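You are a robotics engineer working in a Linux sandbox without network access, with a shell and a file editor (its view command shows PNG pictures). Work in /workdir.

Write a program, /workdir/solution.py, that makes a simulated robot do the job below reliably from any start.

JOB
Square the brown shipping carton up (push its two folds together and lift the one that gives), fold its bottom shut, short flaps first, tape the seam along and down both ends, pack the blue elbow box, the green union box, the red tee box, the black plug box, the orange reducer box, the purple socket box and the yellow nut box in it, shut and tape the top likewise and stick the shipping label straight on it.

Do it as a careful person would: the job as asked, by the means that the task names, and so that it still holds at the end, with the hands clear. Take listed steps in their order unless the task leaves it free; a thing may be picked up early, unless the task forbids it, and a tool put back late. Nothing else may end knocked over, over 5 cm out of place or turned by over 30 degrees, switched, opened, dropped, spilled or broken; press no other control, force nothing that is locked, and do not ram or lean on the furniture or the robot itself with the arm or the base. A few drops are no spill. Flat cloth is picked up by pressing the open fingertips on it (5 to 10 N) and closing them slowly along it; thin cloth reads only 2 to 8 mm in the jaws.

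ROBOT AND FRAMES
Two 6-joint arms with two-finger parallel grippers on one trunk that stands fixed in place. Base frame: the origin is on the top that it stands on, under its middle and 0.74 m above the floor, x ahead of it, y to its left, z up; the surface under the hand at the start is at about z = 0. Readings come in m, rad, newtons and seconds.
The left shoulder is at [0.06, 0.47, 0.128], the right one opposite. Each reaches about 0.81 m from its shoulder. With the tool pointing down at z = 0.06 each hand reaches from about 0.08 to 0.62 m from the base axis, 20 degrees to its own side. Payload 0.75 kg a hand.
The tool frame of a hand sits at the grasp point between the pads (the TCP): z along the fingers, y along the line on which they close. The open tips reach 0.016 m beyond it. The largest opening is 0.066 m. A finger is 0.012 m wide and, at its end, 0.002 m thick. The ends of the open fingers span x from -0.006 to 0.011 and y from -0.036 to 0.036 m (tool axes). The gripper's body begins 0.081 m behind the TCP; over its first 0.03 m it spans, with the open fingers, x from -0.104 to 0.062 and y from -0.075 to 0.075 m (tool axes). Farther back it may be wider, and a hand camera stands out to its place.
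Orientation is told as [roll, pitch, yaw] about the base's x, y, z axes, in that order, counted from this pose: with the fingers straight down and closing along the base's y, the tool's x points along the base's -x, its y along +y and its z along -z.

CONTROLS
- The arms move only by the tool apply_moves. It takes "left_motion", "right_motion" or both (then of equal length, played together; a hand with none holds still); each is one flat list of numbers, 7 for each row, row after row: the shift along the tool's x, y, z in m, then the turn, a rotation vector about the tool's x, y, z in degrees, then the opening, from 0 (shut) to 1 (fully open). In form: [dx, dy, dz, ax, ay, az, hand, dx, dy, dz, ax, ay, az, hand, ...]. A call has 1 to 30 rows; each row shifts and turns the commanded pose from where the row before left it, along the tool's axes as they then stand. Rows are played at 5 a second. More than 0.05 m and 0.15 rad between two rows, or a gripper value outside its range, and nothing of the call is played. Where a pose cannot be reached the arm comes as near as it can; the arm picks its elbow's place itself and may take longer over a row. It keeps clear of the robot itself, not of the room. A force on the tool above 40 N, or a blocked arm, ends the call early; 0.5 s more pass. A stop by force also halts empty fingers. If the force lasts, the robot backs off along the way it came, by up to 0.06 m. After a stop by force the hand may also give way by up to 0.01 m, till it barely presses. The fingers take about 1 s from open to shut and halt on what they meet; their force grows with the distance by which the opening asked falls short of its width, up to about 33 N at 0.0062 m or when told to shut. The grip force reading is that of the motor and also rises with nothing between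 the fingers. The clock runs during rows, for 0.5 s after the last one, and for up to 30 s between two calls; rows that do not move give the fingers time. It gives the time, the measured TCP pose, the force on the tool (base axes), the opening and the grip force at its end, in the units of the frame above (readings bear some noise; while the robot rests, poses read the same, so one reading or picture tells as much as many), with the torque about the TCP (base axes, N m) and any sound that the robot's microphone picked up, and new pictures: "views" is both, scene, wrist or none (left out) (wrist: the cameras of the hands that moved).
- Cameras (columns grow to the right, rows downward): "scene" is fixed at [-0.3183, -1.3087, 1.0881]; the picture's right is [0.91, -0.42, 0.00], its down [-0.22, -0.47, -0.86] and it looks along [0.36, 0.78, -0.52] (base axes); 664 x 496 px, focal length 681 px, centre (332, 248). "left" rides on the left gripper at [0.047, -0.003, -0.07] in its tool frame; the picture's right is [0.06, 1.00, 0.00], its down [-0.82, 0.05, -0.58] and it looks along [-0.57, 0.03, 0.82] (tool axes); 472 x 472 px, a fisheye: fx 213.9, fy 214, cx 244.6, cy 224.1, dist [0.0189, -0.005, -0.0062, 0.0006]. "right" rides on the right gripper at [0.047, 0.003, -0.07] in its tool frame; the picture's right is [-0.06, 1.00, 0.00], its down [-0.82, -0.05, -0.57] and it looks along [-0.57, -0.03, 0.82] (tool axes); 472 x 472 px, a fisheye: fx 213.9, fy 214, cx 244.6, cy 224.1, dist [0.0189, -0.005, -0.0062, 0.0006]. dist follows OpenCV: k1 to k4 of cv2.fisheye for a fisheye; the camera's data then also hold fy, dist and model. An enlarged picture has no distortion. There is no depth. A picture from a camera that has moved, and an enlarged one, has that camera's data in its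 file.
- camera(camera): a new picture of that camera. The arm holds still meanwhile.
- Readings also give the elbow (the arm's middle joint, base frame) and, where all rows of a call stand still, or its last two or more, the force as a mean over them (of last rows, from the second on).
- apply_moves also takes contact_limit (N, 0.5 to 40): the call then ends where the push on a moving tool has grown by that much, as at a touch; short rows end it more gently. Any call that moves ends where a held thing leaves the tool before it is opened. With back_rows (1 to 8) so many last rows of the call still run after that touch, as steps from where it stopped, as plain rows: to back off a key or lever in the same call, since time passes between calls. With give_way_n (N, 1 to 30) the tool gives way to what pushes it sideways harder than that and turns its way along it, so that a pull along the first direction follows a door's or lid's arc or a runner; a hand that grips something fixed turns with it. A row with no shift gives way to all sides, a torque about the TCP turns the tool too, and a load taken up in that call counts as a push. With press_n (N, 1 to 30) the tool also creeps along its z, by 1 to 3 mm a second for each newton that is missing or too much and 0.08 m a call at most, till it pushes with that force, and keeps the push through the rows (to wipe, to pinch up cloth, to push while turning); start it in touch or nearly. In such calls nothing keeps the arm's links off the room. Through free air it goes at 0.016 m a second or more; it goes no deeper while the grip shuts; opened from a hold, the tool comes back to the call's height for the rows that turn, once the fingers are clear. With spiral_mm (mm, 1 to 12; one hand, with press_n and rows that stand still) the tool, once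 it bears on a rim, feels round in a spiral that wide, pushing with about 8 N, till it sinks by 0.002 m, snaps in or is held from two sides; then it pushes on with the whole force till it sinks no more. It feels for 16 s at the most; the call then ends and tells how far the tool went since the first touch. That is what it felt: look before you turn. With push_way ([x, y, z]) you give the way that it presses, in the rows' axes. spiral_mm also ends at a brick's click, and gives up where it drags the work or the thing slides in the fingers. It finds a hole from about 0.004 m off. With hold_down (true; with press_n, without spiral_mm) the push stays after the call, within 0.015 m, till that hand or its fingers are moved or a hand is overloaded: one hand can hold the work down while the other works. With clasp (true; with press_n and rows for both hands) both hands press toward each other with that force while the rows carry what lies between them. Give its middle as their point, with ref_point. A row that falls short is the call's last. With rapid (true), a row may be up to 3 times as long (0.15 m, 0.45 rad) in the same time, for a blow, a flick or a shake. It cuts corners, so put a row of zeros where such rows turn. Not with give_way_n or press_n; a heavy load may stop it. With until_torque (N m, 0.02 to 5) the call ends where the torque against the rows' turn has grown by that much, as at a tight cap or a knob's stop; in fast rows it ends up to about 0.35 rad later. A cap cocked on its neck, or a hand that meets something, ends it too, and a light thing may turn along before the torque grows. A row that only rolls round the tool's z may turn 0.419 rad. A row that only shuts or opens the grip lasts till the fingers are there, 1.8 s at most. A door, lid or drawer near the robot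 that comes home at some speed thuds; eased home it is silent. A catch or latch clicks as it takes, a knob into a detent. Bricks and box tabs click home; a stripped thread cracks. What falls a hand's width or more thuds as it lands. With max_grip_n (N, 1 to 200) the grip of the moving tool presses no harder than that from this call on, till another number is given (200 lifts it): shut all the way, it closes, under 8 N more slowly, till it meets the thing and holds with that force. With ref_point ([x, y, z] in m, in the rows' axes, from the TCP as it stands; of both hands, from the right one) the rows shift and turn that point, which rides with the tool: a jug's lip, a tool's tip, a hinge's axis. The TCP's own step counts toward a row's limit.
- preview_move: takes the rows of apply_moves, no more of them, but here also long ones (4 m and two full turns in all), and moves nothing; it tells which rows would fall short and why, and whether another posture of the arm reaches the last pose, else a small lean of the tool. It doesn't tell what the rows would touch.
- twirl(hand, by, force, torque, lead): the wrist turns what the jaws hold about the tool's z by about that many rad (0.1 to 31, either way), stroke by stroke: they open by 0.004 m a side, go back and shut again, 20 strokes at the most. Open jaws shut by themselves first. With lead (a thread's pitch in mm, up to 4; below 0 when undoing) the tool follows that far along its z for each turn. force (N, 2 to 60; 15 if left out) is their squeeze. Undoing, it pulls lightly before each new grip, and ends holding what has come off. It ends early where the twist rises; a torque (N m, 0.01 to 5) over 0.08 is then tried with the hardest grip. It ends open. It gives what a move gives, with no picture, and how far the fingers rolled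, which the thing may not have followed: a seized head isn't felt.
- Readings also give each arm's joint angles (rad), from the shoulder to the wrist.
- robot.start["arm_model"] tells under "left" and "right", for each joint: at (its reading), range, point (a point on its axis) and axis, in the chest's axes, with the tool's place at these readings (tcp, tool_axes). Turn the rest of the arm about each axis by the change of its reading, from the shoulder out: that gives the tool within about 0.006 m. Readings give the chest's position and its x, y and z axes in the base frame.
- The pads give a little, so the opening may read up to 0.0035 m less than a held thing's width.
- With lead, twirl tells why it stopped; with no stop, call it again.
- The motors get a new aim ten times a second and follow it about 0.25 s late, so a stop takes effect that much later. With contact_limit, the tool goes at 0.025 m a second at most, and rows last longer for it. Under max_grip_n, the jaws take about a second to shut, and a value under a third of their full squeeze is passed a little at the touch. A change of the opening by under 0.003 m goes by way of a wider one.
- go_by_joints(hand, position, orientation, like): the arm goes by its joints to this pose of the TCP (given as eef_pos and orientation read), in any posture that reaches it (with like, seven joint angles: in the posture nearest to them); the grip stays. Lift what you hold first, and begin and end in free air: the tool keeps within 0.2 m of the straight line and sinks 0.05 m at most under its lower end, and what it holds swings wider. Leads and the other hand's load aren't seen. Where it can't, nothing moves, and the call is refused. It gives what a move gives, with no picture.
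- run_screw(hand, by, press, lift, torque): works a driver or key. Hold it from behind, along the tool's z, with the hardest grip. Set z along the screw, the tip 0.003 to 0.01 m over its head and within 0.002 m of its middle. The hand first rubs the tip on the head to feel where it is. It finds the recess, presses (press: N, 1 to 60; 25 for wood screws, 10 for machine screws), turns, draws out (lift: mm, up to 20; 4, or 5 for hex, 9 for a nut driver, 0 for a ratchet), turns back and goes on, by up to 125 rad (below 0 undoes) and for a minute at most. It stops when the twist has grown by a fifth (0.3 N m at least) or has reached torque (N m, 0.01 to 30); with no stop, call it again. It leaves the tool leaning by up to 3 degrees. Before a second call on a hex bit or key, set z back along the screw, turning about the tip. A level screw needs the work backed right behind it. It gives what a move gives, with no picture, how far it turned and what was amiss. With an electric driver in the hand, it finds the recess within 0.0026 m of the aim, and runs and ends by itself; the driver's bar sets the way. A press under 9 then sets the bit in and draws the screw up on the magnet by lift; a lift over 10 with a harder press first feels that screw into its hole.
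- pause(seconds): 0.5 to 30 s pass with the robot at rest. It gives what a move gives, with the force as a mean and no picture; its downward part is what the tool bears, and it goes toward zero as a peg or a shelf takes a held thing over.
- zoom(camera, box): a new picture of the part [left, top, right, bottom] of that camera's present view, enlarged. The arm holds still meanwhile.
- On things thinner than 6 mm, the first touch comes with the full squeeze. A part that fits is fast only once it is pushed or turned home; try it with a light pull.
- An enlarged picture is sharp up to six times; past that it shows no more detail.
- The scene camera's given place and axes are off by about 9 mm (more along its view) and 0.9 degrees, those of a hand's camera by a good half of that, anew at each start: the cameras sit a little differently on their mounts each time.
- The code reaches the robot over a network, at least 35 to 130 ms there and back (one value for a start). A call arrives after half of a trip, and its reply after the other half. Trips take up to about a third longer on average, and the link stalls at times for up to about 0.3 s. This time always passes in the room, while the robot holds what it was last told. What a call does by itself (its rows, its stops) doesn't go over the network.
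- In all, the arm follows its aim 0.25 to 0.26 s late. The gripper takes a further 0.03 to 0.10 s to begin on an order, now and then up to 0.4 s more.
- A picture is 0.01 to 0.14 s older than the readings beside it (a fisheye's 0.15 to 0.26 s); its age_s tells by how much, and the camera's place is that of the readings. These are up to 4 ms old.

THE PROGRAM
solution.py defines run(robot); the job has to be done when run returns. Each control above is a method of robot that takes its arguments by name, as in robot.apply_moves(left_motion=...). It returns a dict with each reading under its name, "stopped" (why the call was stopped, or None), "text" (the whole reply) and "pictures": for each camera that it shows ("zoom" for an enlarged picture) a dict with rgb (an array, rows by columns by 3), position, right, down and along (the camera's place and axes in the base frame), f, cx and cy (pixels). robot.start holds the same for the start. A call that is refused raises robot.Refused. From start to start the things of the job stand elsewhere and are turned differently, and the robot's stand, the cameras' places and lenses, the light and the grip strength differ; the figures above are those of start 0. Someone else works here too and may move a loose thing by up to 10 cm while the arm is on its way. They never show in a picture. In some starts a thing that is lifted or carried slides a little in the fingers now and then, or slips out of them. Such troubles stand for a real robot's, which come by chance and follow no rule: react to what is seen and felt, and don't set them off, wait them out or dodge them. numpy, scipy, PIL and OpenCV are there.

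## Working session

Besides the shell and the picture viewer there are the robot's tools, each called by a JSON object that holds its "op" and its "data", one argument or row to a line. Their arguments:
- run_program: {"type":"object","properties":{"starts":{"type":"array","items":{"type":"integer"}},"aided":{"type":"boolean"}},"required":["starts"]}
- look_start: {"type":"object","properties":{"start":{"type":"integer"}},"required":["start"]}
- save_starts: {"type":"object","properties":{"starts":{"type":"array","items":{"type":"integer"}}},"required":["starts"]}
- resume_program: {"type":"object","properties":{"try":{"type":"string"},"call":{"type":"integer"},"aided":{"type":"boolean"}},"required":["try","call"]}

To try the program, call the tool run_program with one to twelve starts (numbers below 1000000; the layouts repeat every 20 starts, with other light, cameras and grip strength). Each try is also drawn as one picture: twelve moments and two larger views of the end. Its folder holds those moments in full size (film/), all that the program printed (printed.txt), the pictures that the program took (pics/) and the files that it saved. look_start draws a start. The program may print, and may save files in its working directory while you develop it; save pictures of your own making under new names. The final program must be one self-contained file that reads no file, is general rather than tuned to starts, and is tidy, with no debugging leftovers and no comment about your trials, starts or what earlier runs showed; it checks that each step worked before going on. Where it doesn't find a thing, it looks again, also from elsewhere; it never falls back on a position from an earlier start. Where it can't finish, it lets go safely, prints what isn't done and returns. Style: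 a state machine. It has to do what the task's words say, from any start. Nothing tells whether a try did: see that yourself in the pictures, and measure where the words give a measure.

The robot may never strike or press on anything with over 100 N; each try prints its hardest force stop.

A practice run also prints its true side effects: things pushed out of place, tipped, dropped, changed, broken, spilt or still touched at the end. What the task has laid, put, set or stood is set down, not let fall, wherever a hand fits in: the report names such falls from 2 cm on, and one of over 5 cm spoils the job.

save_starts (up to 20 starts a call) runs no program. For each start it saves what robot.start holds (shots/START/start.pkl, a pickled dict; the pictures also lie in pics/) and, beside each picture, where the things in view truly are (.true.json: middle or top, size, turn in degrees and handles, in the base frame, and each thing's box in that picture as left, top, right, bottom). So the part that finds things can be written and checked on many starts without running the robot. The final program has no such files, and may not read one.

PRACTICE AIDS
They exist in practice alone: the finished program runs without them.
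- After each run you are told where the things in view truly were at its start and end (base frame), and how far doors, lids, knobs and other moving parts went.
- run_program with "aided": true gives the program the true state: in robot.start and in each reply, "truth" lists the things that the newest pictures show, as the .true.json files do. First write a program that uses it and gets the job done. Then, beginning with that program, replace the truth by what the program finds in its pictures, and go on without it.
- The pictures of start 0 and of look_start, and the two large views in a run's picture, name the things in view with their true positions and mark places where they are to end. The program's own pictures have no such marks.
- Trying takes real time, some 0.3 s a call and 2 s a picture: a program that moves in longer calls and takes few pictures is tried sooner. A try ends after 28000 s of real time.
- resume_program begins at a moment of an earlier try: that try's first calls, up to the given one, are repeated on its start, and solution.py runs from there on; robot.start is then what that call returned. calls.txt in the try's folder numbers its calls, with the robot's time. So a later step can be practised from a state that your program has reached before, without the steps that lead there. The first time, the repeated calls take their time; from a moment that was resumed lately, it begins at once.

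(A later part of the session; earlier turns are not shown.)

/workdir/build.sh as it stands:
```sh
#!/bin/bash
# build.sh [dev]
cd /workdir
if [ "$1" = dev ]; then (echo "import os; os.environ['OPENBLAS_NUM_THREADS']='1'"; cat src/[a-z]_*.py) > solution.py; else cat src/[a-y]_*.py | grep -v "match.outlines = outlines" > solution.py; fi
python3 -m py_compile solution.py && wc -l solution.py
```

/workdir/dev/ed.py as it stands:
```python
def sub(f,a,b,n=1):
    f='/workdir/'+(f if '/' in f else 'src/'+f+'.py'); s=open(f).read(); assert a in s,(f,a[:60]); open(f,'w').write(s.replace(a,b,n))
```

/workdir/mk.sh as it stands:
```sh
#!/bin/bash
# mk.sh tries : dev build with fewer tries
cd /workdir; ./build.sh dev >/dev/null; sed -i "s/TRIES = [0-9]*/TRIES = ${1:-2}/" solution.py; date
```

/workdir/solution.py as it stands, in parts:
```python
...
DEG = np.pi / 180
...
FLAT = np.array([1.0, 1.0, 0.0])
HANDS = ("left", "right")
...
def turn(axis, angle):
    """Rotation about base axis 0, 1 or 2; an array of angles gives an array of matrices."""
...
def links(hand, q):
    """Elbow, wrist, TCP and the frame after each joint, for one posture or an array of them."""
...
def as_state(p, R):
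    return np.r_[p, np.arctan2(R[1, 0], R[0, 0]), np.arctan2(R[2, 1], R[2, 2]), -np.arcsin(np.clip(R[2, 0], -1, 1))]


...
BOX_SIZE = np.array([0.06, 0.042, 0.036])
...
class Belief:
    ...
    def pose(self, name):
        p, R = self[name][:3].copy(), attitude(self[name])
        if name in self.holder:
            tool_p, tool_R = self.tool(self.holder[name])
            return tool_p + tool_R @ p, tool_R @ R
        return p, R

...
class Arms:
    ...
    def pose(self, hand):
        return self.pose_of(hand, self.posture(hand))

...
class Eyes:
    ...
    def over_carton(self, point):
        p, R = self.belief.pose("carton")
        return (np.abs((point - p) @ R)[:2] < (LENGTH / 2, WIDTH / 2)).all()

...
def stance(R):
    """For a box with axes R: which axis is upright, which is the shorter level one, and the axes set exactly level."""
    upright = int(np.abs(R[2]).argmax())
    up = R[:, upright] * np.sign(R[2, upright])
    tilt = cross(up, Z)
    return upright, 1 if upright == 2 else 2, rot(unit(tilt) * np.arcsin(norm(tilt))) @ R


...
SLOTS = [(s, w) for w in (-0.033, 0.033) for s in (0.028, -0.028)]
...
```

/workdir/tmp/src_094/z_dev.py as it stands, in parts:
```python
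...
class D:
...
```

```bash
cd /workdir && grep -n -B1 -A2 -E '^.{131,}$' src/[a-y]_*.py | cut -c1-200; grep -n "count" src/e_view.py | head
```

```text
src/g_eyes.py-194-        for slides in ([0 * Z], [0.012 * Z, 0.024 * Z, 0.014 * X, -0.014 * X, 0.018 * (Z + X), 0.018 * (Z - X)]):
src/g_eyes.py:195:            starts = [as_state(pivot @ p + slide, pivot @ R) for slide in slides for pivot in turn(1, np.arange(-56, 41, 8) * DEG)]
src/g_eyes.py-196-            best = max((self.trial(name, state, IN_PADS, views) for state in starts), key=lambda t: t.score)
src/g_eyes.py-197-            if best.good:
--
src/h_handwork.py-36-        steps = [{h: path[:-2] for h, path in paths.items()}]
src/h_handwork.py:37:        steps += [{h: [between(path[k - 1], path[k], share)] for h, path in paths.items()} for k in (-2, -1) for share in (0.5, 1)]
src/h_handwork.py-38-        for step in steps:
src/h_handwork.py-39-            self.arms.follow(step=0.01, **step)
--
src/j_boxes.py-178-                self.belief.let_go(name, SET_DOWN)
src/j_boxes.py:179:                self.belief[name][:] = as_state(place * FLAT + BOX_SIZE[stance(level)[0]] / 2 * Z, turn(2, place[2] * DEG) @ level)
src/j_boxes.py-180-                return self.can_grip(name, least=0.008)
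src/j_boxes.py-181-
--
src/k_squaring.py-39-    def work_plots(self):
src/k_squaring.py:40:        return [plot(np.r_[self.goal_place[:2], 0], (self.goal_place[2] + turned) * DEG, 0.36, 0.2) for turned in (0, 45, 90, 135)]
src/k_squaring.py-41-
src/k_squaring.py-42-    def flat_plots(self, place):
--
src/k_squaring.py-55-        ranked = []
src/k_squaring.py:56:        for place in [start, *map(np.array, itertools.product((0.27, 0.3, 0.33), np.arange(0, 0.25, 0.02), range(-110, -69, 10)))]:
src/k_squaring.py-57-            gaps = [gaps_to(placed(outline, start + t * (place - start)), obstacles).min() for t in (0.2, 0.5, 1)]
src/k_squaring.py-58-            beside = gaps_to(placed(np.array([[FLAT_LENGTH / 2 + 0.08, 0, 0.05]]), place), obstacles)[0]
--
src/k_squaring.py-133-            return {"hover": [at(left_fold, -0.012, 0.07)], "down": [at(left_fold, -0.008, 0.02), at(left_fold, -0.008, 0.0)],
src/k_squaring.py:134:                    "over": over[1:-1], "farther": over[-1:], "back": over[-2::-1], "leave": [at(left_fold, -0.035, 0.07), at(left_fold, -0.03, 0.15)]}
src/k_squaring.py-135-        fold, skew = pivot + WIDTH * np.cos(state[SKEW]) * u, state[SKEW] / DEG
src/k_squaring.py-136-        lifting = arc(0.143, np.linspace(max(30, skew - 12), RAISED, 5))
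--
src/k_squaring.py-140-            hover, down = shifted(lifting[0], 0.06 * u + 0.04 * Z), [shifted(lifting[0], 0.02 * u)]
src/k_squaring.py:141:        return {"hover": [hover], "down": down, "pop": [at(fold, -0.012, 0.013), at(fold, -0.018, 0.053)][:2 * (skew < STILL_FLAT)],
src/k_squaring.py-142-                "raise": lifting, "prop": [shifted(on_wall, 0.05 * u), on_wall], "over": [], "farther": [], "back": [],
src/k_squaring.py-143-                "away": [shifted(on_edge, 0.015 * Z), shifted(on_edge, 0.05 * u + 0.015 * Z)],
--
src/l_flaps.py-82-
src/l_flaps.py:83:    CREASES = dict.fromkeys(HANDS, [(abs(azimuth) / 60 + abs(abs(roll) - 45) / 150 + abs(pitch - 52) / 60, flip, azimuth, roll, pitch)
src/l_flaps.py:84:                                    for flip in (0, 1) for azimuth in (0, -10, -18) for roll in (45, -45, 70) for pitch in (52, 45)])
src/l_flaps.py-85-
src/l_flaps.py-86-    def crease_short(self):
--
src/n_turning.py-31-        return {"hover": [at(first + 0.05 * Z, azimuth, gap=0.035)], "meet": [at(first, azimuth, gap=0.02)],
src/n_turning.py:32:                "squeeze": [at(first, azimuth)], "carry": carry, "down": [at(last - (0.004 if way else 0.001) * Z, goal[2], roll=turned)],
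src/n_turning.py-33-                "leave": [at(last, goal[2], roll=turned, gap=0.018), at(last + 0.07 * Z, goal[2], roll=turned, gap=0.035)]}
src/n_turning.py-34-
--
src/n_turning.py-75-            if job == "fold":
src/n_turning.py:76:                steps = [(self.creasing, self.CREASES, (0, 0), SHORT_FLAPS), (self.straddling, self.STRADDLES, (0, CREASED), UPPER_FLAPS)]
src/n_turning.py-77-            else:
src/n_turning.py-78-                steps = [(self.stroking, self.STROKES, (SPRUNG_BACK, TUCKED), UPPER_FLAPS)]
--
src/n_turning.py-99-        ranked = []
src/n_turning.py:100:        for place in map(np.array, itertools.product(np.arange(0.29, 0.38, 0.02), np.arange(-0.06, 0.11, 0.02), range(-74, -33, 4))):
src/n_turning.py-101-            gap = gaps_to(placed(outline, place), obstacles).min()
src/n_turning.py-102-            if gap > 0.01:
--
src/o_packing.py-7-    def in_carton(self, name):
src/o_packing.py:8:        return name not in self.belief.holder and name not in self.eyes.unsure and self.eyes.over_carton(self.belief.pose(name)[0])
src/o_packing.py-9-
src/o_packing.py-10-    def level_at(self, s, w):
--
src/o_packing.py-49-        belief[BOXES[0]][:], belief.holder[BOXES[0]] = [OFF_CENTRE / 2, 0, BOX_SIZE[2] / 2 - 0.002, 0, np.pi, 0], "left"
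src/o_packing.py:50:        return min(self.score(self.packing, self.packings(BOXES[0], [slot], [CARTON_FLOOR], [1]), touch=["carton"]) for slot in SLOTS)
src/o_packing.py-51-
src/o_packing.py-52-    def pack_box(self, name):
165:        _, group, crowd = np.unique(self.solid * 1000 + edge[keep], return_inverse=True, return_counts=True)
182:        counts = np.clip(span / 7 + 0.6, 0, 20).astype(int) * (np.linalg.norm(b - a, axis=1) > 0.005)
183:        k = np.repeat(np.arange(len(edges)), counts)
184:        t = (np.arange(len(k)) - np.repeat(np.cumsum(counts) - counts, counts) + 0.8) / (counts[k] + 0.6)
249:    def __init__(self, name=(), part=(), counted=(), matched=()):
251:        self.counted, self.matched = np.array(counted, bool), np.array(matched, bool)
255:        return int(self.counted[own].sum()), int(self.matched[own].sum())
359:        count, _, stats, centres = cv2.connectedComponentsWithStats(mask.astype(np.uint8))
388:    def improve(state, reach, swing, count):
389:        steps = np.linspace(-reach, reach, count)
```

```bash
cd /workdir && cat > tmp/p163.py <<'EOF'
import sys; sys.path.insert(0,'dev')
from ed import sub
sub('g_eyes','''            starts = [as_state(pivot @ p + slide, pivot @ R) for slide in slides for pivot in turn(1, np.arange(-56, 41, 8) * DEG)]
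''','''            starts = [as_state(pivot @ p + slide, pivot @ R)
                      for slide in slides for pivot in turn(1, np.arange(-56, 41, 8) * DEG)]
''')
sub('h_handwork','''for h, path in paths.items()} for k in (-2, -1) for share in (0.5, 1)]''','''for h, path in paths.items()}
                  for k in (-2, -1) for share in (0.5, 1)]''')
sub('j_boxes','''                self.belief[name][:] = as_state(place * FLAT + BOX_SIZE[stance(level)[0]] / 2 * Z, turn(2, place[2] * DEG) @ level)
''','''                middle = place * FLAT + BOX_SIZE[stance(level)[0]] / 2 * Z
                self.belief[name][:] = as_state(middle, turn(2, place[2] * DEG) @ level)
''')
sub('k_squaring','''0.36, 0.2) for turned in (0, 45, 90, 135)]''','''0.36, 0.2)
                for turned in (0, 45, 90, 135)]''')
sub('k_squaring','''        for place in [start, *map(np.array, itertools.product((0.27, 0.3, 0.33), np.arange(0, 0.25, 0.02), range(-110, -69, 10)))]:
''','''        grid = itertools.product((0.27, 0.3, 0.33), np.arange(0, 0.25, 0.02), range(-110, -69, 10))
        for place in [start, *map(np.array, grid)]:
''')
sub('k_squaring','''"back": over[-2::-1], "leave"''','''"back": over[-2::-1],
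                    "leave"''')
sub('k_squaring','''"down": down, "pop": [at''','''"down": down,
                "pop": [at''')
sub('l_flaps','''    CREASES = dict.fromkeys(HANDS, [(abs(azimuth) / 60 + abs(abs(roll) - 45) / 150 + abs(pitch - 52) / 60, flip, azimuth, roll, pitch)
                                    for flip in''','''    CREASES = dict.fromkeys(HANDS, [
        (abs(azimuth) / 60 + abs(abs(roll) - 45) / 150 + abs(pitch - 52) / 60, flip, azimuth, roll, pitch)
        for flip in''')
sub('n_turning','''"carry": carry, "down"''','''"carry": carry,
                "down"''')
sub('n_turning','''SHORT_FLAPS), (self.straddling''','''SHORT_FLAPS),
                         (self.straddling''')
sub('n_turning','''        for place in map(np.array, itertools.product(np.arange(0.29, 0.38, 0.02), np.arange(-0.06, 0.11, 0.02), range(-74, -33, 4))):
''','''        grid = itertools.product(np.arange(0.29, 0.38, 0.02), np.arange(-0.06, 0.11, 0.02), range(-74, -33, 4))
        for place in map(np.array, grid):
''')
sub('o_packing','''        return name not in self.belief.holder and name not in self.eyes.unsure and self.eyes.over_carton(self.belief.pose(name)[0])
''','''        return name not in (*self.belief.holder, *self.eyes.unsure) and self.eyes.over_carton(self.belief.pose(name)[0])
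''')
sub('o_packing','''touch=["carton"]) for slot in SLOTS)''','''touch=["carton"])
                   for slot in SLOTS)''')
sub('e_view','count, _, stats, centres = cv2','_, _, stats, centres = cv2')
sub('f_arms','elbow, _, tcp, frames = links(hand, dense)','_, _, tcp, frames = links(hand, dense)')
sub('f_arms','''        for attempt in range(3):
            for h in goals:''','''        for _ in range(3):
            for h in goals:''')
EOF
python3 tmp/p163.py; ./build.sh; python3 dev/lint.py; sed -n 1,30p solution.py; sed -n 1,25p dev/mock2.py; ./mk.sh 5; (MSEED=1 timeout 280 python3 dev/mock2.py 3 7 2>&1 | tail -6 | cut -c1-200) & (MSEED=2 timeout 280 python3 dev/mock2.py 12 16 2>&1 | tail -6| cut -c1-200); wait
```

```text
3503 solution.py
once: ['__contains__']
lines>120: 63 >130: 0 max 130
"""Set up, tape, pack, close and label a shipping carton with two arms.

The job is a state machine (class Job). It rests on three layers:
  Belief and Eyes  keep one Gaussian estimate of the things, the cameras' mounts and the
                   arms' reading errors, and refine it by fitting model edges to pictures;
  Arms             moves the true fingertips, and plans joint paths round all that is known;
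  the skills       each do one piece of handwork and are checked by looking afterwards.
Lengths are in metres; angles in the skills are in degrees, elsewhere in radians.
"""
import collections
import contextlib
import itertools

import cv2
import numpy as np

cv2.setNumThreads(1)

DEG = np.pi / 180
X, Y, Z = np.eye(3)
FLAT = np.array([1.0, 1.0, 0.0])
HANDS = ("left", "right")
SIDE = {"left": 1, "right": -1}
OTHER = {"left": "right", "right": "left"}


class Trouble(Exception):
    """A step could not be done as planned; then names the state to go on from, if it is another one."""

    def __init__(self, text, then=None):
exec(open("/workdir/dev/mocklib.py").read())
for n in map(int,sys.argv[1:]):
    os.makedirs(f'/workdir/tmp/mock/s{os.environ.get("MSEED",0)}/start{n}',exist_ok=True); os.chdir(f'/workdir/tmp/mock/s{os.environ.get("MSEED",0)}/start{n}'); t=time.process_time()
    r=Mock(n); print('--',n,end=' '); run(r); print('t%.0f cpu%.0f pics%d calls%d'%(r.t,time.process_time()-t,D.spy.pics,D.spy.n),dict(D.job.failures),flush=True)
-- 3 The carton is packed, sealed and labelled.
t971 cpu18 pics191 calls357 {}
-- 7 The carton is packed, sealed and labelled.
t982 cpu17 pics198 calls363 {}
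-- 12 The carton is packed, sealed and labelled.
t963 cpu40 pics191 calls355 {}
-- 16 The carton is packed, sealed and labelled.
t1071 cpu80 pics227 calls402 {}
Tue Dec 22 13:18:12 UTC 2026
```

```bash
cd /workdir && cat tmp/cfg.json; grep -n "cfg\|CFG" src/z_dev.py | cut -c1-220; for s in 61 66 72 74; do grep "=====" runs/094_start$s/log.txt | tail -1; done
```

```text
{"truth":1,"snap":["peel","lay","draw","middle","tear"],"stop":[],"jolt":1,"seed":1}
34:    spy = job = log = None; cfg = {}; looks = 0; start = 0
89:    if D.cfg.get('save', 1):
107:    if D.cfg.get('save', 1):
131:    say('  ', getattr(D, 'stage', ''), roller_text(), ' '.join('%s%s w%.0f' % (h[0], mm(a.held_back(h)), a.width(h) * 1000) for h in hs), carton_truth(D.spy.n) if D.cfg.get('truth') else '')
137:        if n in D.cfg.get('snap', ()): snap(n)
147:    if self.state in D.cfg.get('stop', ()): self.state = 'done'; return
171:    D.cfg = json.load(open('/workdir/tmp/cfg.json')); D.log = open('log.txt', 'w'); D.spy = spy = Spy(robot)
196:        job.state = D.cfg.get('state', job.state)
#663 t1205 ===== finish cpu 76 pics 255 real 2167
#670 t1253 ===== finish cpu 73 pics 254 real 2252
#1166 t2117 ===== finish cpu 176 pics 460 real 3778
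#778 t1432 ===== finish cpu 86 pics 290 real 2510
```

```bash
cd /workdir && sed -n 140,152p src/z_dev.py | cut -c1-240
```

```text
def snap(tag, camera='scene', at=None, radius=0.22):
    e = D.job.eyes; v = e.close_up(D.job.belief.pose('carton')[0] + 0.03 * Z if at is None else at, radius, camera); os.makedirs('looks', exist_ok=True)
    draw(v, None, 'looks/%03d_%s.jpg' % (D.spy.n, tag.replace(' ', '_'))); say('      snap', tag, carton_truth(D.spy.n))


def job_step(self, _step=Job.step):
    say('=====', self.state, 'cpu %.0f pics %d real %.0f' % (time.process_time(), D.spy.pics, time.time() - D.t0))
    if self.state in D.cfg.get('stop', ()): self.state = 'done'; return
    _step(self)
    checkpoint(self)


def checkpoint(job):
```

```bash
cd /workdir && python3 - <<'EOF'
import sys; sys.path.insert(0,'dev')
from ed import sub
sub('z_dev',"if self.state in D.cfg.get('stop', ()): self","if self.state in D.cfg.get('stop', ()) or time.time() - D.t0 > D.cfg.get('cap', 1e9): self")
EOF
echo '{"truth":1,"snap":["tear"],"stop":[],"jolt":1,"seed":1,"cap":2950}' > tmp/cfg.json; ./mk.sh 5; rm -rf tmp/src_095; cp -r src tmp/src_095; MSEED=1 timeout 280 python3 dev/mock2.py 3 2>&1 | tail -3; grep -n "jolt\|'seed'" src/z_dev.py dev/*.py | cut -c1-140 | head -5
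```

```text
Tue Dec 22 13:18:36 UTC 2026
-- 3 The carton is packed, sealed and labelled.
t971 cpu19 pics191 calls357 {}
dev/mock_extra.py:19:def jolt(cls,name,xy,yaw):
dev/mock_extra.py:22:        r=f(j,*a,**k); c=j.belief['carton']; k_=D.cfg.get('jolt',0); d=_jr.normal(size=3)*[xy,xy,yaw*DEG]*k_
dev/mock_extra.py:27:jolt(Folding,'review',0.004,2); jolt(Turning,'carry_carton',0.006,3); jolt(Squaring,'stand_up',0.006,3); jolt(Squaring,
```

{"op": "run_program", "data": {
  "starts": [80,82,83,84,89,95,98,99,87,92,86,72],
  "aided": true
}}

```text
start 80: the program ran to its end; ended at 1152 s after 647 calls; force stops 0; side effects: none; picture: runs/095_start80/film.png
truly, at the start (base frame, m): brown shipping carton middle [0.282, 0.129, 0.002], turned -74.0 degrees; blue elbow box middle [0.271, 0.304, 0.018], turned 67.0 degrees; brown shipping carton inside top [0.239, 0.117, 0.079], turned -74.0 degrees; green union box middle [0.476, 0.09, 0.018], turned 132.0 degrees; red tee box middle [0.359, 0.332, 0.018], turned 120.0 degrees; black plug box middle [0.463, 0.178, 0.018], turned 139.0 degrees; orange reducer box middle [0.188, 0.378, 0.018], turned -2.0 degrees; purple socket box middle [0.523, 0.38, 0.018], turned -111.0 degrees; yellow nut box middle [0.285, 0.446, 0.018], turned 159.0 degrees; shipping label middle [0.268, -0.219, 0.075], turned -90.0 degrees; red tape gun middle [0.382, -0.39, 0.029], turned -13.0 degrees; label feeder middle [0.294, -0.219, 0.038], turned -90.0 degrees; brown shipping carton left top flap middle [0.354, 0.185, 0.008], turned to 0.0 degrees (shut 90.0, open 0.0); brown shipping carton left wall middle [0.272, 0.162, 0.008], turned to 2.0 degrees (shut 90.0, open 0.0); brown shipping carton front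 top flap middle [0.367, 0.152, 0.002], turned to 0.0 degrees (shut 90.0, open 0.0); brown shipping carton left bottom flap middle [0.191, 0.14, 0.008], turned to 0.0 degrees (shut 90.0, open 0.0)
truly, at the end (base frame, m): brown shipping carton middle [0.417, 0.032, 0.052], turned -45.0 degrees; shipping label middle [0.355, -0.054, 0.105], turned 46.0 degrees; red tape gun middle [0.382, -0.392, 0.029], turned -15.0 degrees; label feeder middle [0.294, -0.219, 0.038], turned -90.0 degrees; brown shipping carton right top flap middle [0.417, -0.078, 0.099], turned to 90.0 degrees (shut 90.0, open 0.0); brown shipping carton right wall middle [0.445, -0.103, 0.052], turned to 87.6 degrees (shut 90.0, open 0.0); brown shipping carton back wall middle [0.314, -0.082, 0.052], turned to 92.4 degrees (shut 90.0, open 0.0); brown shipping carton back top flap middle [0.34, -0.054, 0.103], turned to 90.3 degrees (shut 90.0, open 0.0); brown shipping carton left wall middle [0.286, 0.054, 0.052], turned to 87.6 degrees (shut 90.0, open 0.0); brown shipping carton left top flap middle [0.314, 0.028, 0.099], turned to 89.9 degrees (shut 90.0, open 0.0); brown shipping carton front top flap middle [0.39, 0.005, 0.103], turned to 90.2 degrees (shut 90.0, open 0.0); orange t-shirt middle [0.23, -0.793, 0.026]
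truly, parts that move: brown shipping carton left top flap turns from 90 (shut) to 0 (open) degrees: 0 at the start, 0 to 99.8 on the way, 89.9 at the end; brown shipping carton left wall turns from 90 (shut) to 0 (open) degrees: 2 at the start, 2 to 135 on the way, 87.6 at the end; brown shipping carton front top flap turns from 90 (shut) to 0 (open) degrees: 0 at the start, -85.2 to 90.3 on the way, 90.2 at the end; brown shipping carton left bottom flap turns from 90 (shut) to 0 (open) degrees: 0 at the start, 0 to 101 on the way, 89.7 at the end; brown shipping carton front bottom flap turns from 90 (shut) to 0 (open) degrees: 0 at the start, -5.9 to 90.3 on the way, 90 at the end; brown shipping carton back wall turns from 90 (shut) to 0 (open) degrees: 178 at the start, 45 to 178 on the way, 92.4 at the end; brown shipping carton back top flap turns from 90 (shut) to 0 (open) degrees: 0 at the start, -88.3 to 90.3 on the way, 90.3 at the end; brown shipping carton right top flap turns from 90 (shut) to 0 (open) degrees: -0 at the start, -0 to 101.4 on the way, 90 at the end
The carton is packed, sealed and labelled.

start 82: the program ran to its end; ended at 1229 s after 648 calls; force stops 0; side effects: none; picture: runs/095_start82/film.png
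truly, at the start (base frame, m): brown shipping carton middle [0.307, 0.112, 0.002], turned -79.0 degrees; blue elbow box middle [0.214, 0.41, 0.018], turned -96.0 degrees; brown shipping carton inside top [0.263, 0.104, 0.079], turned -79.0 degrees; green union box middle [0.561, 0.32, 0.018], turned 167.0 degrees; red tee box middle [0.405, 0.283, 0.018], turned 99.0 degrees; black plug box middle [0.303, 0.304, 0.018], turned -114.0 degrees; orange reducer box middle [0.426, 0.385, 0.018], turned -32.0 degrees; purple socket box middle [0.118, 0.233, 0.018], turned -48.0 degrees; yellow nut box middle [0.39, 0.498, 0.018], turned 64.0 degrees; shipping label middle [0.34, -0.22, 0.075], turned -94.0 degrees; red tape gun middle [0.337, -0.429, 0.029], turned 22.0 degrees; label feeder middle [0.366, -0.222, 0.038], turned -94.0 degrees; brown shipping carton left top flap middle [0.384, 0.163, 0.008], turned to 0.0 degrees (shut 90.0, open 0.0); brown shipping carton left wall middle [0.3, 0.147, 0.008], turned to 2.0 degrees (shut 90.0, open 0.0); brown shipping carton front top flap middle [0.394, 0.129, 0.002], turned to 0.0 degrees (shut 90.0, open 0.0); brown shipping carton left bottom flap middle [0.217, 0.131, 0.008], turned to 0.0 degrees (shut 90.0, open 0.0)
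truly, at the end (base frame, m): brown shipping carton middle [0.373, 0.05, 0.052], turned -46.0 degrees; shipping label middle [0.349, 0.007, 0.105], turned 45.0 degrees; red tape gun middle [0.34, -0.433, 0.029], turned 26.0 degrees; label feeder middle [0.366, -0.222, 0.038], turned -94.0 degrees; brown shipping carton right wall middle [0.399, -0.085, 0.052], turned to 87.6 degrees (shut 90.0, open 0.0); brown shipping carton right top flap middle [0.371, -0.059, 0.099], turned to 90.0 degrees (shut 90.0, open 0.0); brown shipping carton left top flap middle [0.27, 0.048, 0.099], turned to 90.0 degrees (shut 90.0, open 0.0); brown shipping carton left wall middle [0.242, 0.074, 0.052], turned to 87.6 degrees (shut 90.0, open 0.0); brown shipping carton back top flap middle [0.295, -0.035, 0.103], turned to 90.1 degrees (shut 90.0, open 0.0); brown shipping carton back wall middle [0.268, -0.061, 0.052], turned to 92.4 degrees (shut 90.0, open 0.0); brown shipping carton front top flap middle [0.346, 0.024, 0.103], turned to 90.3 degrees (shut 90.0, open 0.0)
truly, parts that move: brown shipping carton left top flap turns from 90 (shut) to 0 (open) degrees: 0 at the start, 0 to 99.8 on the way, 90 at the end; brown shipping carton left wall turns from 90 (shut) to 0 (open) degrees: 2 at the start, 2 to 135 on the way, 87.6 at the end; brown shipping carton front top flap turns from 90 (shut) to 0 (open) degrees: 0 at the start, -86.8 to 90.3 on the way, 90.3 at the end; brown shipping carton left bottom flap turns from 90 (shut) to 0 (open) degrees: 0 at the start, 0 to 96.5 on the way, 89.7 at the end; brown shipping carton front bottom flap turns from 90 (shut) to 0 (open) degrees: 0 at the start, -7.2 to 90.3 on the way, 90 at the end; brown shipping carton back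 wall turns from 90 (shut) to 0 (open) degrees: 178 at the start, 45 to 178 on the way, 92.4 at the end; brown shipping carton back bottom flap turns from 90 (shut) to 0 (open) degrees: 0 at the start, -5.4 to 90.3 on the way, 90 at the end; brown shipping carton right bottom flap turns from 90 (shut) to 0 (open) degrees: -0 at the start, -0 to 95.9 on the way, 89.7 at the end
The carton is packed, sealed and labelled.

start 83: the program ran to its end; ended at 1116 s after 592 calls; force stops 0; side effects: none; picture: runs/095_start83/film.png
truly, at the start (base frame, m): brown shipping carton middle [0.335, 0.054, 0.002], turned -92.0 degrees; blue elbow box middle [0.09, 0.319, 0.018], turned -146.0 degrees; brown shipping carton inside top [0.29, 0.056, 0.079], turned -92.0 degrees; green union box middle [0.424, 0.428, 0.018], turned -91.0 degrees; red tee box middle [0.394, 0.314, 0.018], turned 160.0 degrees; black plug box middle [0.165, 0.222, 0.018], turned 73.0 degrees; orange reducer box middle [0.187, 0.328, 0.018], turned 77.0 degrees; purple socket box middle [0.071, 0.217, 0.018], turned 2.0 degrees; yellow nut box middle [0.252, 0.241, 0.018], turned 55.0 degrees; shipping label middle [0.227, -0.267, 0.075], turned -106.0 degrees; red tape gun middle [0.467, -0.445, 0.029], turned 5.0 degrees; label feeder middle [0.252, -0.274, 0.038], turned -106.0 degrees; brown shipping carton left bottom flap middle [0.252, 0.093, 0.008], turned to 0.0 degrees (shut 90.0, open 0.0); brown shipping carton left wall middle [0.336, 0.089, 0.008], turned to 2.0 degrees (shut 90.0, open 0.0); brown shipping carton left top flap middle [0.421, 0.086, 0.008], turned to 0.0 degrees (shut 90.0, open 0.0); brown shipping carton front bottom flap middle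 [0.246, 0.058, 0.002], turned to 0.0 degrees (shut 90.0, open 0.0)
truly, at the end (base frame, m): brown shipping carton middle [0.362, 0.006, 0.052], turned -53.0 degrees; shipping label middle [0.289, -0.069, 0.106], turned 38.0 degrees; red tape gun middle [0.469, -0.45, 0.029], turned 14.0 degrees; label feeder middle [0.252, -0.274, 0.038], turned -106.0 degrees; brown shipping carton right wall middle [0.371, -0.132, 0.053], turned to 87.5 degrees (shut 90.0, open 0.0); brown shipping carton right top flap middle [0.347, -0.102, 0.1], turned to 89.7 degrees (shut 90.0, open 0.0); brown shipping carton back top flap middle [0.275, -0.069, 0.104], turned to 90.0 degrees (shut 90.0, open 0.0); brown shipping carton back wall middle [0.244, -0.093, 0.054], turned to 92.5 degrees (shut 90.0, open 0.0); brown shipping carton front top flap middle [0.332, -0.017, 0.104], turned to 89.7 degrees (shut 90.0, open 0.0); brown shipping carton left wall middle [0.235, 0.045, 0.053], turned to 87.5 degrees (shut 90.0, open 0.0); brown shipping carton left top flap middle [0.26, 0.016, 0.1], turned to 89.7 degrees (shut 90.0, open 0.0)
truly, parts that move: brown shipping carton left bottom flap turns from 90 (shut) to 0 (open) degrees: 0 at the start, 0 to 100.6 on the way, 89.6 at the end; brown shipping carton left wall turns from 90 (shut) to 0 (open) degrees: 2 at the start, 2 to 135 on the way, 87.5 at the end; brown shipping carton left top flap turns from 90 (shut) to 0 (open) degrees: 0 at the start, 0 to 97.5 on the way, 89.7 at the end; brown shipping carton front bottom flap turns from 90 (shut) to 0 (open) degrees: 0 at the start, -3.4 to 90.3 on the way, 89.2 at the end; brown shipping carton right top flap turns from 90 (shut) to 0 (open) degrees: -0 at the start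, -0 to 99.2 on the way, 89.7 at the end; brown shipping carton right wall turns from 90 (shut) to 0 (open) degrees: 2 at the start, 2 to 135 on the way, 87.5 at the end; brown shipping carton back wall turns from 90 (shut) to 0 (open) degrees: 178 at the start, 45 to 178 on the way, 92.5 at the end; brown shipping carton back top flap turns from 90 (shut) to 0 (open) degrees: 0 at the start, -89.2 to 90.3 on the way, 90 at the end
The carton is packed, sealed and labelled.

start 84: the program ran to its end; ended at 973 s after 565 calls; force stops 0; side effects: none; picture: runs/095_start84/film.png
truly, at the start (base frame, m): brown shipping carton middle [0.308, 0.052, 0.002], turned -83.0 degrees; blue elbow box middle [0.357, 0.365, 0.018], turned 173.0 degrees; brown shipping carton inside top [0.263, 0.047, 0.079], turned -83.0 degrees; green union box middle [0.259, 0.45, 0.018], turned -59.0 degrees; red tee box middle [0.125, 0.249, 0.018], turned -162.0 degrees; black plug box middle [0.062, 0.328, 0.018], turned -2.0 degrees; orange reducer box middle [0.221, 0.338, 0.018], turned -26.0 degrees; purple socket box middle [0.484, 0.371, 0.018], turned -23.0 degrees; yellow nut box middle [0.349, 0.243, 0.018], turned 74.0 degrees; shipping label middle [0.102, -0.268, 0.075], turned -58.0 degrees; brown shipping carton left wall middle [0.304, 0.087, 0.008], turned to 2.0 degrees (shut 90.0, open 0.0); brown shipping carton front bottom flap middle [0.219, 0.042, 0.002], turned to 0.0 degrees (shut 90.0, open 0.0); brown shipping carton left bottom flap middle [0.219, 0.077, 0.008], turned to 0.0 degrees (shut 90.0, open 0.0); brown shipping carton back wall middle [0.325, -0.097, 0.011], turned to 178.0 degrees (shut 90.0, open 0.0); brown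 shipping carton back bottom flap middle [0.237, -0.107, 0.011], turned to 0.0 degrees (shut 90.0, open 0.0); brown shipping carton front top flap middle [0.396, 0.063, 0.002], turned to 0.0 degrees (shut 90.0, open 0.0)
truly, at the end (base frame, m): brown shipping carton middle [0.254, -0.132, 0.127], turned -39.0 degrees; blue elbow box middle [0.357, 0.365, 0.018], turned 173.0 degrees; brown shipping carton inside top [0.302, -0.072, 0.171], turned -39.0 degrees; green union box middle [0.259, 0.45, 0.018], turned -59.0 degrees; red tee box middle [0.125, 0.249, 0.018], turned -162.0 degrees; black plug box middle [0.062, 0.328, 0.018], turned -2.0 degrees; orange reducer box middle [0.221, 0.338, 0.018], turned -26.0 degrees; purple socket box middle [0.484, 0.371, 0.018], turned -23.0 degrees; yellow nut box middle [0.349, 0.243, 0.018], turned 74.0 degrees; shipping label middle [0.102, -0.268, 0.075], turned -58.0 degrees; brown shipping carton right wall middle [0.392, -0.144, 0.127], turned to 87.4 degrees (shut 90.0, open 0.0); brown shipping carton right bottom flap middle [0.363, -0.119, 0.174], turned to 89.6 degrees (shut 90.0, open 0.0); brown shipping carton front bottom flap middle [0.278, -0.102, 0.179], turned to 86.9 degrees (shut 90.0, open 0.0); brown shipping carton right top flap middle [0.392, -0.144, 0.042], turned to -0.0 degrees (shut 90.0, open 0.0); label feeder middle [0.124, -0.254, 0.038], turned -58.0 degrees; brown shipping carton front top flap middle [0.255, -0.132, 0.038], turned to 0.7 degrees (shut 90.0, open 0.0)
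truly, parts that move: brown shipping carton left wall turns from 90 (shut) to 0 (open) degrees: 2 at the start, 2 to 135 on the way, 87.4 at the end; brown shipping carton front bottom flap turns from 90 (shut) to 0 (open) degrees: 0 at the start, -2.4 to 90.3 on the way, 86.9 at the end; brown shipping carton left bottom flap turns from 90 (shut) to 0 (open) degrees: 0 at the start, 0 to 98.5 on the way, 89.6 at the end; brown shipping carton back wall turns from 90 (shut) to 0 (open) degrees: 178 at the start, 45 to 178 on the way, 92.6 at the end; brown shipping carton back bottom flap turns from 90 (shut) to 0 (open) degrees: 0 at the start, -4.2 to 90.3 on the way, 86.9 at the end; brown shipping carton front top flap turns from 90 (shut) to 0 (open) degrees: 0 at the start, 0 to 0.7 on the way, 0.7 at the end; brown shipping carton left top flap turns from 90 (shut) to 0 (open) degrees: 0 at the start, 0 to 0 on the way, 0 at the end; brown shipping carton back top flap turns from 90 (shut) to 0 (open) degrees: 0 at the start, 0 to 0.9 on the way, 0.9 at the end
return_gun: the gun slipped out of the fingers
return_gun: the gun is not to be seen
return_gun: the gun is not to be seen
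return_gun: the gun is not to be seen
return_gun: the gun is not to be seen
Not done: tape the bottom, pack the boxes, fold the top, tape the top, stick the label on straight and flat

start 89: the program ran to its end; ended at 1599 s after 978 calls; force stops 0; side effects: none; picture: runs/095_start89/film.png
truly, at the start (base frame, m): brown shipping carton middle [0.369, 0.089, 0.002], turned -98.0 degrees; blue elbow box middle [0.298, 0.318, 0.018], turned 89.0 degrees; brown shipping carton inside top [0.324, 0.095, 0.079], turned -98.0 degrees; green union box middle [0.243, 0.453, 0.018], turned -90.0 degrees; red tee box middle [0.523, 0.339, 0.018], turned -179.0 degrees; black plug box middle [0.377, 0.307, 0.018], turned -127.0 degrees; orange reducer box middle [0.45, 0.423, 0.018], turned -51.0 degrees; purple socket box middle [0.125, 0.21, 0.018], turned 145.0 degrees; yellow nut box middle [0.174, 0.36, 0.018], turned -12.0 degrees; shipping label middle [0.255, -0.223, 0.075], turned -104.0 degrees; red tape gun middle [0.357, -0.44, 0.029], turned -7.0 degrees; label feeder middle [0.28, -0.229, 0.038], turned -104.0 degrees; brown shipping carton left bottom flap middle [0.289, 0.136, 0.008], turned to 0.0 degrees (shut 90.0, open 0.0); brown shipping carton left wall middle [0.373, 0.124, 0.008], turned to 2.0 degrees (shut 90.0, open 0.0); orange t-shirt middle [0.23, -0.793, 0.026]; brown shipping carton front bottom flap middle [0.281, 0.102, 0.002], turned to 0.0 degrees (shut 90.0, open 0.0)
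truly, at the end (base frame, m): brown shipping carton middle [0.377, 0.032, 0.052], turned -47.0 degrees; brown shipping carton inside top [0.321, -0.02, 0.008], turned -47.0 degrees; shipping label middle [0.254, -0.223, 0.075], turned -104.0 degrees; red tape gun middle [0.355, -0.407, 0.049], turned 82.0 degrees; label feeder middle [0.28, -0.229, 0.038], turned -104.0 degrees; brown shipping carton right wall middle [0.399, -0.104, 0.052], turned to 87.6 degrees (shut 90.0, open 0.0); brown shipping carton right top flap middle [0.372, -0.077, 0.099], turned to 90.0 degrees (shut 90.0, open 0.0); brown shipping carton back top flap middle [0.297, -0.05, 0.103], turned to 90.2 degrees (shut 90.0, open 0.0); brown shipping carton back wall middle [0.269, -0.076, 0.052], turned to 92.4 degrees (shut 90.0, open 0.0); brown shipping carton left top flap middle [0.274, 0.033, 0.099], turned to 90.0 degrees (shut 90.0, open 0.0); brown shipping carton left wall middle [0.247, 0.06, 0.052], turned to 87.6 degrees (shut 90.0, open 0.0); brown shipping carton front top flap middle [0.349, 0.007, 0.103], turned to 90.3 degrees (shut 90.0, open 0.0)
truly, parts that move: brown shipping carton left bottom flap turns from 90 (shut) to 0 (open) degrees: 0 at the start, -0.5 to 99.9 on the way, 89.7 at the end; brown shipping carton left wall turns from 90 (shut) to 0 (open) degrees: 2 at the start, 2 to 135 on the way, 87.6 at the end; brown shipping carton front bottom flap turns from 90 (shut) to 0 (open) degrees: 0 at the start, -8.7 to 90.3 on the way, 90 at the end; brown shipping carton left top flap turns from 90 (shut) to 0 (open) degrees: 0 at the start, 0 to 98.9 on the way, 90 at the end; brown shipping carton right top flap turns from 90 (shut) to 0 (open) degrees: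 -0 at the start, -0 to 99.2 on the way, 90 at the end; brown shipping carton front top flap turns from 90 (shut) to 0 (open) degrees: 0 at the start, -85.4 to 90.3 on the way, 90.3 at the end; brown shipping carton back wall turns from 90 (shut) to 0 (open) degrees: 178 at the start, 45 to 178 on the way, 92.4 at the end; brown shipping carton right wall turns from 90 (shut) to 0 (open) degrees: 2 at the start, 2 to 135 on the way, 87.6 at the end
return_gun: the gun slipped out of the fingers
return_gun: the gun is not to be seen
return_gun: the gun is not to be seen
return_gun: the gun is not to be seen
return_gun: the gun is not to be seen
Not done: tape the top, stick the label on straight and flat

start 95: the program ran to its end; ended at 1227 s after 651 calls; force stops 1, the hardest at 50 N; side effects: none; picture: runs/095_start95/film.png
truly, at the start (base frame, m): brown shipping carton middle [0.235, 0.057, 0.002], turned -111.0 degrees; blue elbow box middle [0.543, 0.258, 0.018], turned -122.0 degrees; brown shipping carton inside top [0.194, 0.074, 0.079], turned -111.0 degrees; green union box middle [0.27, 0.245, 0.018], turned 32.0 degrees; red tee box middle [0.426, 0.273, 0.018], turned -101.0 degrees; black plug box middle [0.488, 0.409, 0.018], turned -88.0 degrees; orange reducer box middle [0.225, 0.352, 0.018], turned -69.0 degrees; purple socket box middle [0.232, 0.452, 0.018], turned -71.0 degrees; yellow nut box middle [0.399, 0.368, 0.018], turned 170.0 degrees; shipping label middle [0.323, -0.283, 0.075], turned -77.0 degrees; red tape gun middle [0.452, -0.485, 0.029], turned 13.0 degrees; label feeder middle [0.349, -0.277, 0.038], turned -77.0 degrees; brown shipping carton right top flap middle [0.247, -0.146, 0.004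], turned to -0.0 degrees (shut 90.0, open 0.0); brown shipping carton back top flap middle [0.263, -0.115, 0.011], turned to 0.0 degrees (shut 90.0, open 0.0); orange t-shirt middle [0.23, -0.843, 0.026]
truly, at the end (base frame, m): brown shipping carton middle [0.37, 0.022, 0.052], turned -51.0 degrees; shipping label middle [0.34, -0.018, 0.105], turned 40.0 degrees; label feeder middle [0.349, -0.277, 0.038], turned -77.0 degrees; red tape gun middle [0.452, -0.491, 0.029], turned 16.0 degrees; brown shipping carton right wall middle [0.384, -0.115, 0.052], turned to 87.6 degrees (shut 90.0, open 0.0); brown shipping carton right top flap middle [0.359, -0.087, 0.099], turned to 90.0 degrees (shut 90.0, open 0.0); brown shipping carton back top flap middle [0.285, -0.056, 0.103], turned to 90.1 degrees (shut 90.0, open 0.0); brown shipping carton back wall middle [0.255, -0.08, 0.052], turned to 92.4 degrees (shut 90.0, open 0.0); brown shipping carton left wall middle [0.242, 0.057, 0.052], turned to 87.6 degrees (shut 90.0, open 0.0); brown shipping carton left top flap middle [0.267, 0.029, 0.099], turned to 90.0 degrees (shut 90.0, open 0.0); brown shipping carton front top flap middle [0.341, -0.002, 0.103], turned to 90.3 degrees (shut 90.0, open 0.0)
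truly, parts that move: brown shipping carton right top flap turns from 90 (shut) to 0 (open) degrees: -0 at the start, -0 to 100.9 on the way, 90 at the end; brown shipping carton back top flap turns from 90 (shut) to 0 (open) degrees: 0 at the start, -90.1 to 90.3 on the way, 90.1 at the end; brown shipping carton left wall turns from 90 (shut) to 0 (open) degrees: 2 at the start, 2 to 135 on the way, 87.6 at the end; brown shipping carton left bottom flap turns from 90 (shut) to 0 (open) degrees: 0 at the start, 0 to 101 on the way, 89.7 at the end; brown shipping carton front bottom flap turns from 90 (shut) to 0 (open) degrees: 0 at the start, -3 to 90.3 on the way, 90 at the end; brown shipping carton left top flap turns from 90 (shut) to 0 (open) degrees: 0 at the start, 0 to 100.6 on the way, 90 at the end; brown shipping carton front top flap turns from 90 (shut) to 0 (open) degrees: 0 at the start, -80.1 to 90.3 on the way, 90.3 at the end; brown shipping carton back wall turns from 90 (shut) to 0 (open) degrees: 178 at the start, 45 to 178 on the way, 92.4 at the end
survey: an arm did not arrive
take_gun: the gun's handle was missed
take_gun: a move was stopped: stopped in row 11 (right hand): the force on the tool passed its limit at 50 N (the readings are from after the stop); the commanded pose is now the measured one
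The carton is packed, sealed and labelled.

start 98: the program ran to its end; ended at 1176 s after 648 calls; force stops 0; side effects: none; picture: runs/095_start98/film.png
truly, at the start (base frame, m): brown shipping carton middle [0.332, 0.102, 0.002], turned -83.0 degrees; blue elbow box middle [0.578, 0.381, 0.018], turned -113.0 degrees; brown shipping carton inside top [0.287, 0.096, 0.079], turned -83.0 degrees; green union box middle [0.096, 0.302, 0.018], turned -29.0 degrees; red tee box middle [0.288, 0.373, 0.018], turned -111.0 degrees; black plug box middle [0.376, 0.433, 0.018], turned 132.0 degrees; orange reducer box middle [0.237, 0.264, 0.018], turned 14.0 degrees; purple socket box middle [0.242, 0.517, 0.018], turned -142.0 degrees; yellow nut box middle [0.378, 0.3, 0.018], turned 43.0 degrees; shipping label middle [0.33, -0.223, 0.075], turned -85.0 degrees; red tape gun middle [0.465, -0.431, 0.029], turned -5.0 degrees; label feeder middle [0.356, -0.221, 0.038], turned -85.0 degrees; orange t-shirt middle [0.23, -0.793, 0.026]; brown shipping carton left wall middle [0.327, 0.137, 0.008], turned to 2.0 degrees (shut 90.0, open 0.0); brown shipping carton left top flap middle [0.412, 0.147, 0.008], turned to 0.0 degrees (shut 90.0, open 0.0); brown shipping carton left bottom flap middle [0.243, 0.126, 0.008], turned to 0.0 degrees (shut 90.0, open 0.0)
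truly, at the end (base frame, m): brown shipping carton middle [0.378, 0.056, 0.052], turned -45.0 degrees; shipping label middle [0.31, -0.029, 0.105], turned 45.0 degrees; red tape gun middle [0.466, -0.437, 0.029], turned -10.0 degrees; label feeder middle [0.356, -0.221, 0.038], turned -85.0 degrees; brown shipping carton right wall middle [0.406, -0.079, 0.052], turned to 87.5 degrees (shut 90.0, open 0.0); brown shipping carton right top flap middle [0.377, -0.053, 0.099], turned to 90.0 degrees (shut 90.0, open 0.0); brown shipping carton left top flap middle [0.274, 0.052, 0.099], turned to 90.0 degrees (shut 90.0, open 0.0); brown shipping carton left wall middle [0.246, 0.078, 0.052], turned to 87.5 degrees (shut 90.0, open 0.0); brown shipping carton back wall middle [0.274, -0.057, 0.052], turned to 92.5 degrees (shut 90.0, open 0.0); brown shipping carton back top flap middle [0.301, -0.03, 0.103], turned to 90.3 degrees (shut 90.0, open 0.0); brown shipping carton front top flap middle [0.351, 0.029, 0.103], turned to 90.2 degrees (shut 90.0, open 0.0); orange t-shirt middle [0.23, -0.793, 0.026]
truly, parts that move: brown shipping carton left wall turns from 90 (shut) to 0 (open) degrees: 2 at the start, 2 to 135 on the way, 87.5 at the end; brown shipping carton left top flap turns from 90 (shut) to 0 (open) degrees: 0 at the start, 0 to 98.3 on the way, 90 at the end; brown shipping carton left bottom flap turns from 90 (shut) to 0 (open) degrees: 0 at the start, 0 to 99.9 on the way, 89.7 at the end; brown shipping carton front top flap turns from 90 (shut) to 0 (open) degrees: 0 at the start, -85.7 to 90.3 on the way, 90.2 at the end; brown shipping carton front bottom flap turns from 90 (shut) to 0 (open) degrees: 0 at the start, -2.4 to 90.3 on the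 way, 90 at the end; brown shipping carton back wall turns from 90 (shut) to 0 (open) degrees: 178 at the start, 45 to 178 on the way, 92.5 at the end; brown shipping carton back bottom flap turns from 90 (shut) to 0 (open) degrees: 0 at the start, -2.1 to 90.3 on the way, 90 at the end; brown shipping carton right bottom flap turns from 90 (shut) to 0 (open) degrees: -0 at the start, -0 to 96.4 on the way, 89.7 at the end
The carton is packed, sealed and labelled.

start 99: the program ran to its end; ended at 1664 s after 1079 calls; force stops 0; side effects: none; picture: runs/095_start99/film.png
truly, at the start (base frame, m): brown shipping carton middle [0.295, 0.059, 0.002], turned -95.0 degrees; blue elbow box middle [0.113, 0.099, 0.018], turned 82.0 degrees; brown shipping carton inside top [0.251, 0.063, 0.079], turned -95.0 degrees; green union box middle [0.26, 0.3, 0.018], turned -64.0 degrees; red tee box middle [0.13, 0.214, 0.018], turned -139.0 degrees; black plug box middle [0.139, 0.334, 0.018], turned -136.0 degrees; orange reducer box middle [0.349, 0.333, 0.018], turned 14.0 degrees; purple socket box middle [0.382, 0.238, 0.018], turned 40.0 degrees; yellow nut box middle [0.259, 0.454, 0.018], turned -33.0 degrees; shipping label middle [0.174, -0.283, 0.075], turned -78.0 degrees; red tape gun middle [0.465, -0.364, 0.029], turned 20.0 degrees; label feeder middle [0.2, -0.278, 0.038], turned -78.0 degrees; brown shipping carton right top flap middle [0.365, -0.132, 0.004], turned to -0.0 degrees (shut 90.0, open 0.0); brown shipping carton right wall middle [0.28, -0.126, 0.004], turned to 2.0 degrees (shut 90.0, open 0.0); brown shipping carton back top flap middle [0.372, -0.098, 0.011], turned to 0.0 degrees (shut 90.0, open 0.0);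 brown shipping carton left wall middle [0.298, 0.094, 0.008], turned to 2.0 degrees (shut 90.0, open 0.0)
truly, at the end (base frame, m): brown shipping carton middle [0.373, 0.014, 0.055], turned -48.0 degrees; purple socket box middle [0.355, -0.035, 0.062], turned -146.0 degrees; shipping label middle [0.174, -0.283, 0.075], turned -78.0 degrees; label feeder middle [0.2, -0.278, 0.038], turned -78.0 degrees; brown shipping carton back wall middle [0.259, -0.089, 0.052], turned to 90.0 degrees (shut 90.0, open 0.0); brown shipping carton back top flap middle [0.28, -0.07, 0.128], turned to 51.1 degrees (shut 90.0, open 0.0); brown shipping carton right top flap middle [0.365, -0.092, 0.102], turned to 87.2 degrees (shut 90.0, open 0.0); brown shipping carton right wall middle [0.391, -0.12, 0.054], turned to 90.0 degrees (shut 90.0, open 0.0); brown shipping carton left top flap middle [0.265, 0.016, 0.103], turned to 87.1 degrees (shut 90.0, open 0.0); brown shipping carton left wall middle [0.24, 0.045, 0.054], turned to 90.0 degrees (shut 90.0, open 0.0); brown shipping carton front top flap middle [0.349, -0.007, 0.129], turned to 52.1 degrees (shut 90.0, open 0.0)
truly, parts that move: brown shipping carton right top flap turns from 90 (shut) to 0 (open) degrees: -0 at the start, -0 to 102.6 on the way, 87.2 at the end; brown shipping carton right wall turns from 90 (shut) to 0 (open) degrees: 2 at the start, 2 to 135 on the way, 90 at the end; brown shipping carton back top flap turns from 90 (shut) to 0 (open) degrees: 0 at the start, -92.4 to 90.3 on the way, 51.1 at the end; brown shipping carton left wall turns from 90 (shut) to 0 (open) degrees: 2 at the start, 2 to 135 on the way, 90 at the end; brown shipping carton left top flap turns from 90 (shut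) to 0 (open) degrees: 0 at the start, 0 to 101.1 on the way, 87.1 at the end; brown shipping carton left bottom flap turns from 90 (shut) to 0 (open) degrees: 0 at the start, 0 to 102.6 on the way, 89.6 at the end; brown shipping carton front bottom flap turns from 90 (shut) to 0 (open) degrees: 0 at the start, -3.1 to 90.3 on the way, 88.8 at the end; brown shipping carton front top flap turns from 90 (shut) to 0 (open) degrees: 0 at the start, -76.3 to 90.3 on the way, 52.1 at the end
tape: the gun slipped out of the fingers
take_gun: the gun is not to be seen
take_gun: the gun is not to be seen
take_gun: the gun is not to be seen
take_gun: the gun is not to be seen
Not done: tape the top, stick the label on straight and flat

start 87: the program ran to its end; ended at 1113 s after 611 calls; force stops 0; side effects: none; picture: runs/095_start87/film.png
truly, at the start (base frame, m): brown shipping carton middle [0.316, 0.112, 0.002], turned -82.0 degrees; blue elbow box middle [0.144, 0.215, 0.018], turned -134.0 degrees; brown shipping carton inside top [0.272, 0.105, 0.079], turned -82.0 degrees; green union box middle [0.438, 0.267, 0.018], turned -160.0 degrees; red tee box middle [0.499, 0.354, 0.018], turned 154.0 degrees; black plug box middle [0.404, 0.491, 0.018], turned 49.0 degrees; orange reducer box middle [0.1, 0.298, 0.018], turned -158.0 degrees; purple socket box middle [0.275, 0.377, 0.018], turned 20.0 degrees; yellow nut box middle [0.305, 0.284, 0.018], turned -18.0 degrees; shipping label middle [0.214, -0.229, 0.075], turned -85.0 degrees; red tape gun middle [0.377, -0.402, 0.029], turned 4.0 degrees; label feeder middle [0.24, -0.227, 0.038], turned -85.0 degrees; brown shipping carton left wall middle [0.312, 0.146, 0.008],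 turned to 2.0 degrees (shut 90.0, open 0.0); brown shipping carton left bottom flap middle [0.228, 0.135, 0.008], turned to 0.0 degrees (shut 90.0, open 0.0); brown shipping carton left top flap middle [0.396, 0.158, 0.008], turned to 0.0 degrees (shut 90.0, open 0.0); orange t-shirt middle [0.23, -0.793, 0.026]
truly, at the end (base frame, m): brown shipping carton middle [0.381, 0.016, 0.053], turned -52.0 degrees; shipping label middle [0.306, -0.059, 0.105], turned 38.0 degrees; red tape gun middle [0.38, -0.408, 0.029], turned -9.0 degrees; label feeder middle [0.24, -0.227, 0.038], turned -85.0 degrees; brown shipping carton right wall middle [0.391, -0.121, 0.053], turned to 87.7 degrees (shut 90.0, open 0.0); brown shipping carton right top flap middle [0.367, -0.092, 0.1], turned to 89.7 degrees (shut 90.0, open 0.0); brown shipping carton back top flap middle [0.294, -0.06, 0.103], turned to 90.0 degrees (shut 90.0, open 0.0); brown shipping carton back wall middle [0.264, -0.083, 0.052], turned to 92.3 degrees (shut 90.0, open 0.0); brown shipping carton left wall middle [0.253, 0.055, 0.053], turned to 87.7 degrees (shut 90.0, open 0.0); brown shipping carton left top flap middle [0.278, 0.025, 0.1], turned to 89.7 degrees (shut 90.0, open 0.0); brown shipping carton front top flap middle [0.351, -0.007, 0.104], turned to 90.0 degrees (shut 90.0, open 0.0); brown shipping carton back bottom flap middle [0.294, -0.059, 0.002], turned to 89.6 degrees (shut 90.0, open 0.0); orange t-shirt middle [0.23, -0.793, 0.026]
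truly, parts that move: brown shipping carton left wall turns from 90 (shut) to 0 (open) degrees: 2 at the start, 2 to 135 on the way, 87.7 at the end; brown shipping carton left bottom flap turns from 90 (shut) to 0 (open) degrees: 0 at the start, 0 to 101.7 on the way, 89.6 at the end; brown shipping carton left top flap turns from 90 (shut) to 0 (open) degrees: 0 at the start, 0 to 96.2 on the way, 89.7 at the end; brown shipping carton front top flap turns from 90 (shut) to 0 (open) degrees: 0 at the start, -81 to 90.3 on the way, 90 at the end; brown shipping carton front bottom flap turns from 90 (shut) to 0 (open) degrees: 0 at the start, -3.2 to 90.3 on the way, 89.5 at the end; brown shipping carton back wall turns from 90 (shut) to 0 (open) degrees: 178 at the start, 45 to 178 on the way, 92.3 at the end; brown shipping carton back bottom flap turns from 90 (shut) to 0 (open) degrees: 0 at the start, -3.9 to 90.3 on the way, 89.6 at the end; brown shipping carton right wall turns from 90 (shut) to 0 (open) degrees: 2 at the start, 2 to 135 on the way, 87.7 at the end
The carton is packed, sealed and labelled.

start 92: the program ran to its end; ended at 1115 s after 610 calls; force stops 0; side effects: none; picture: runs/095_start92/film.png
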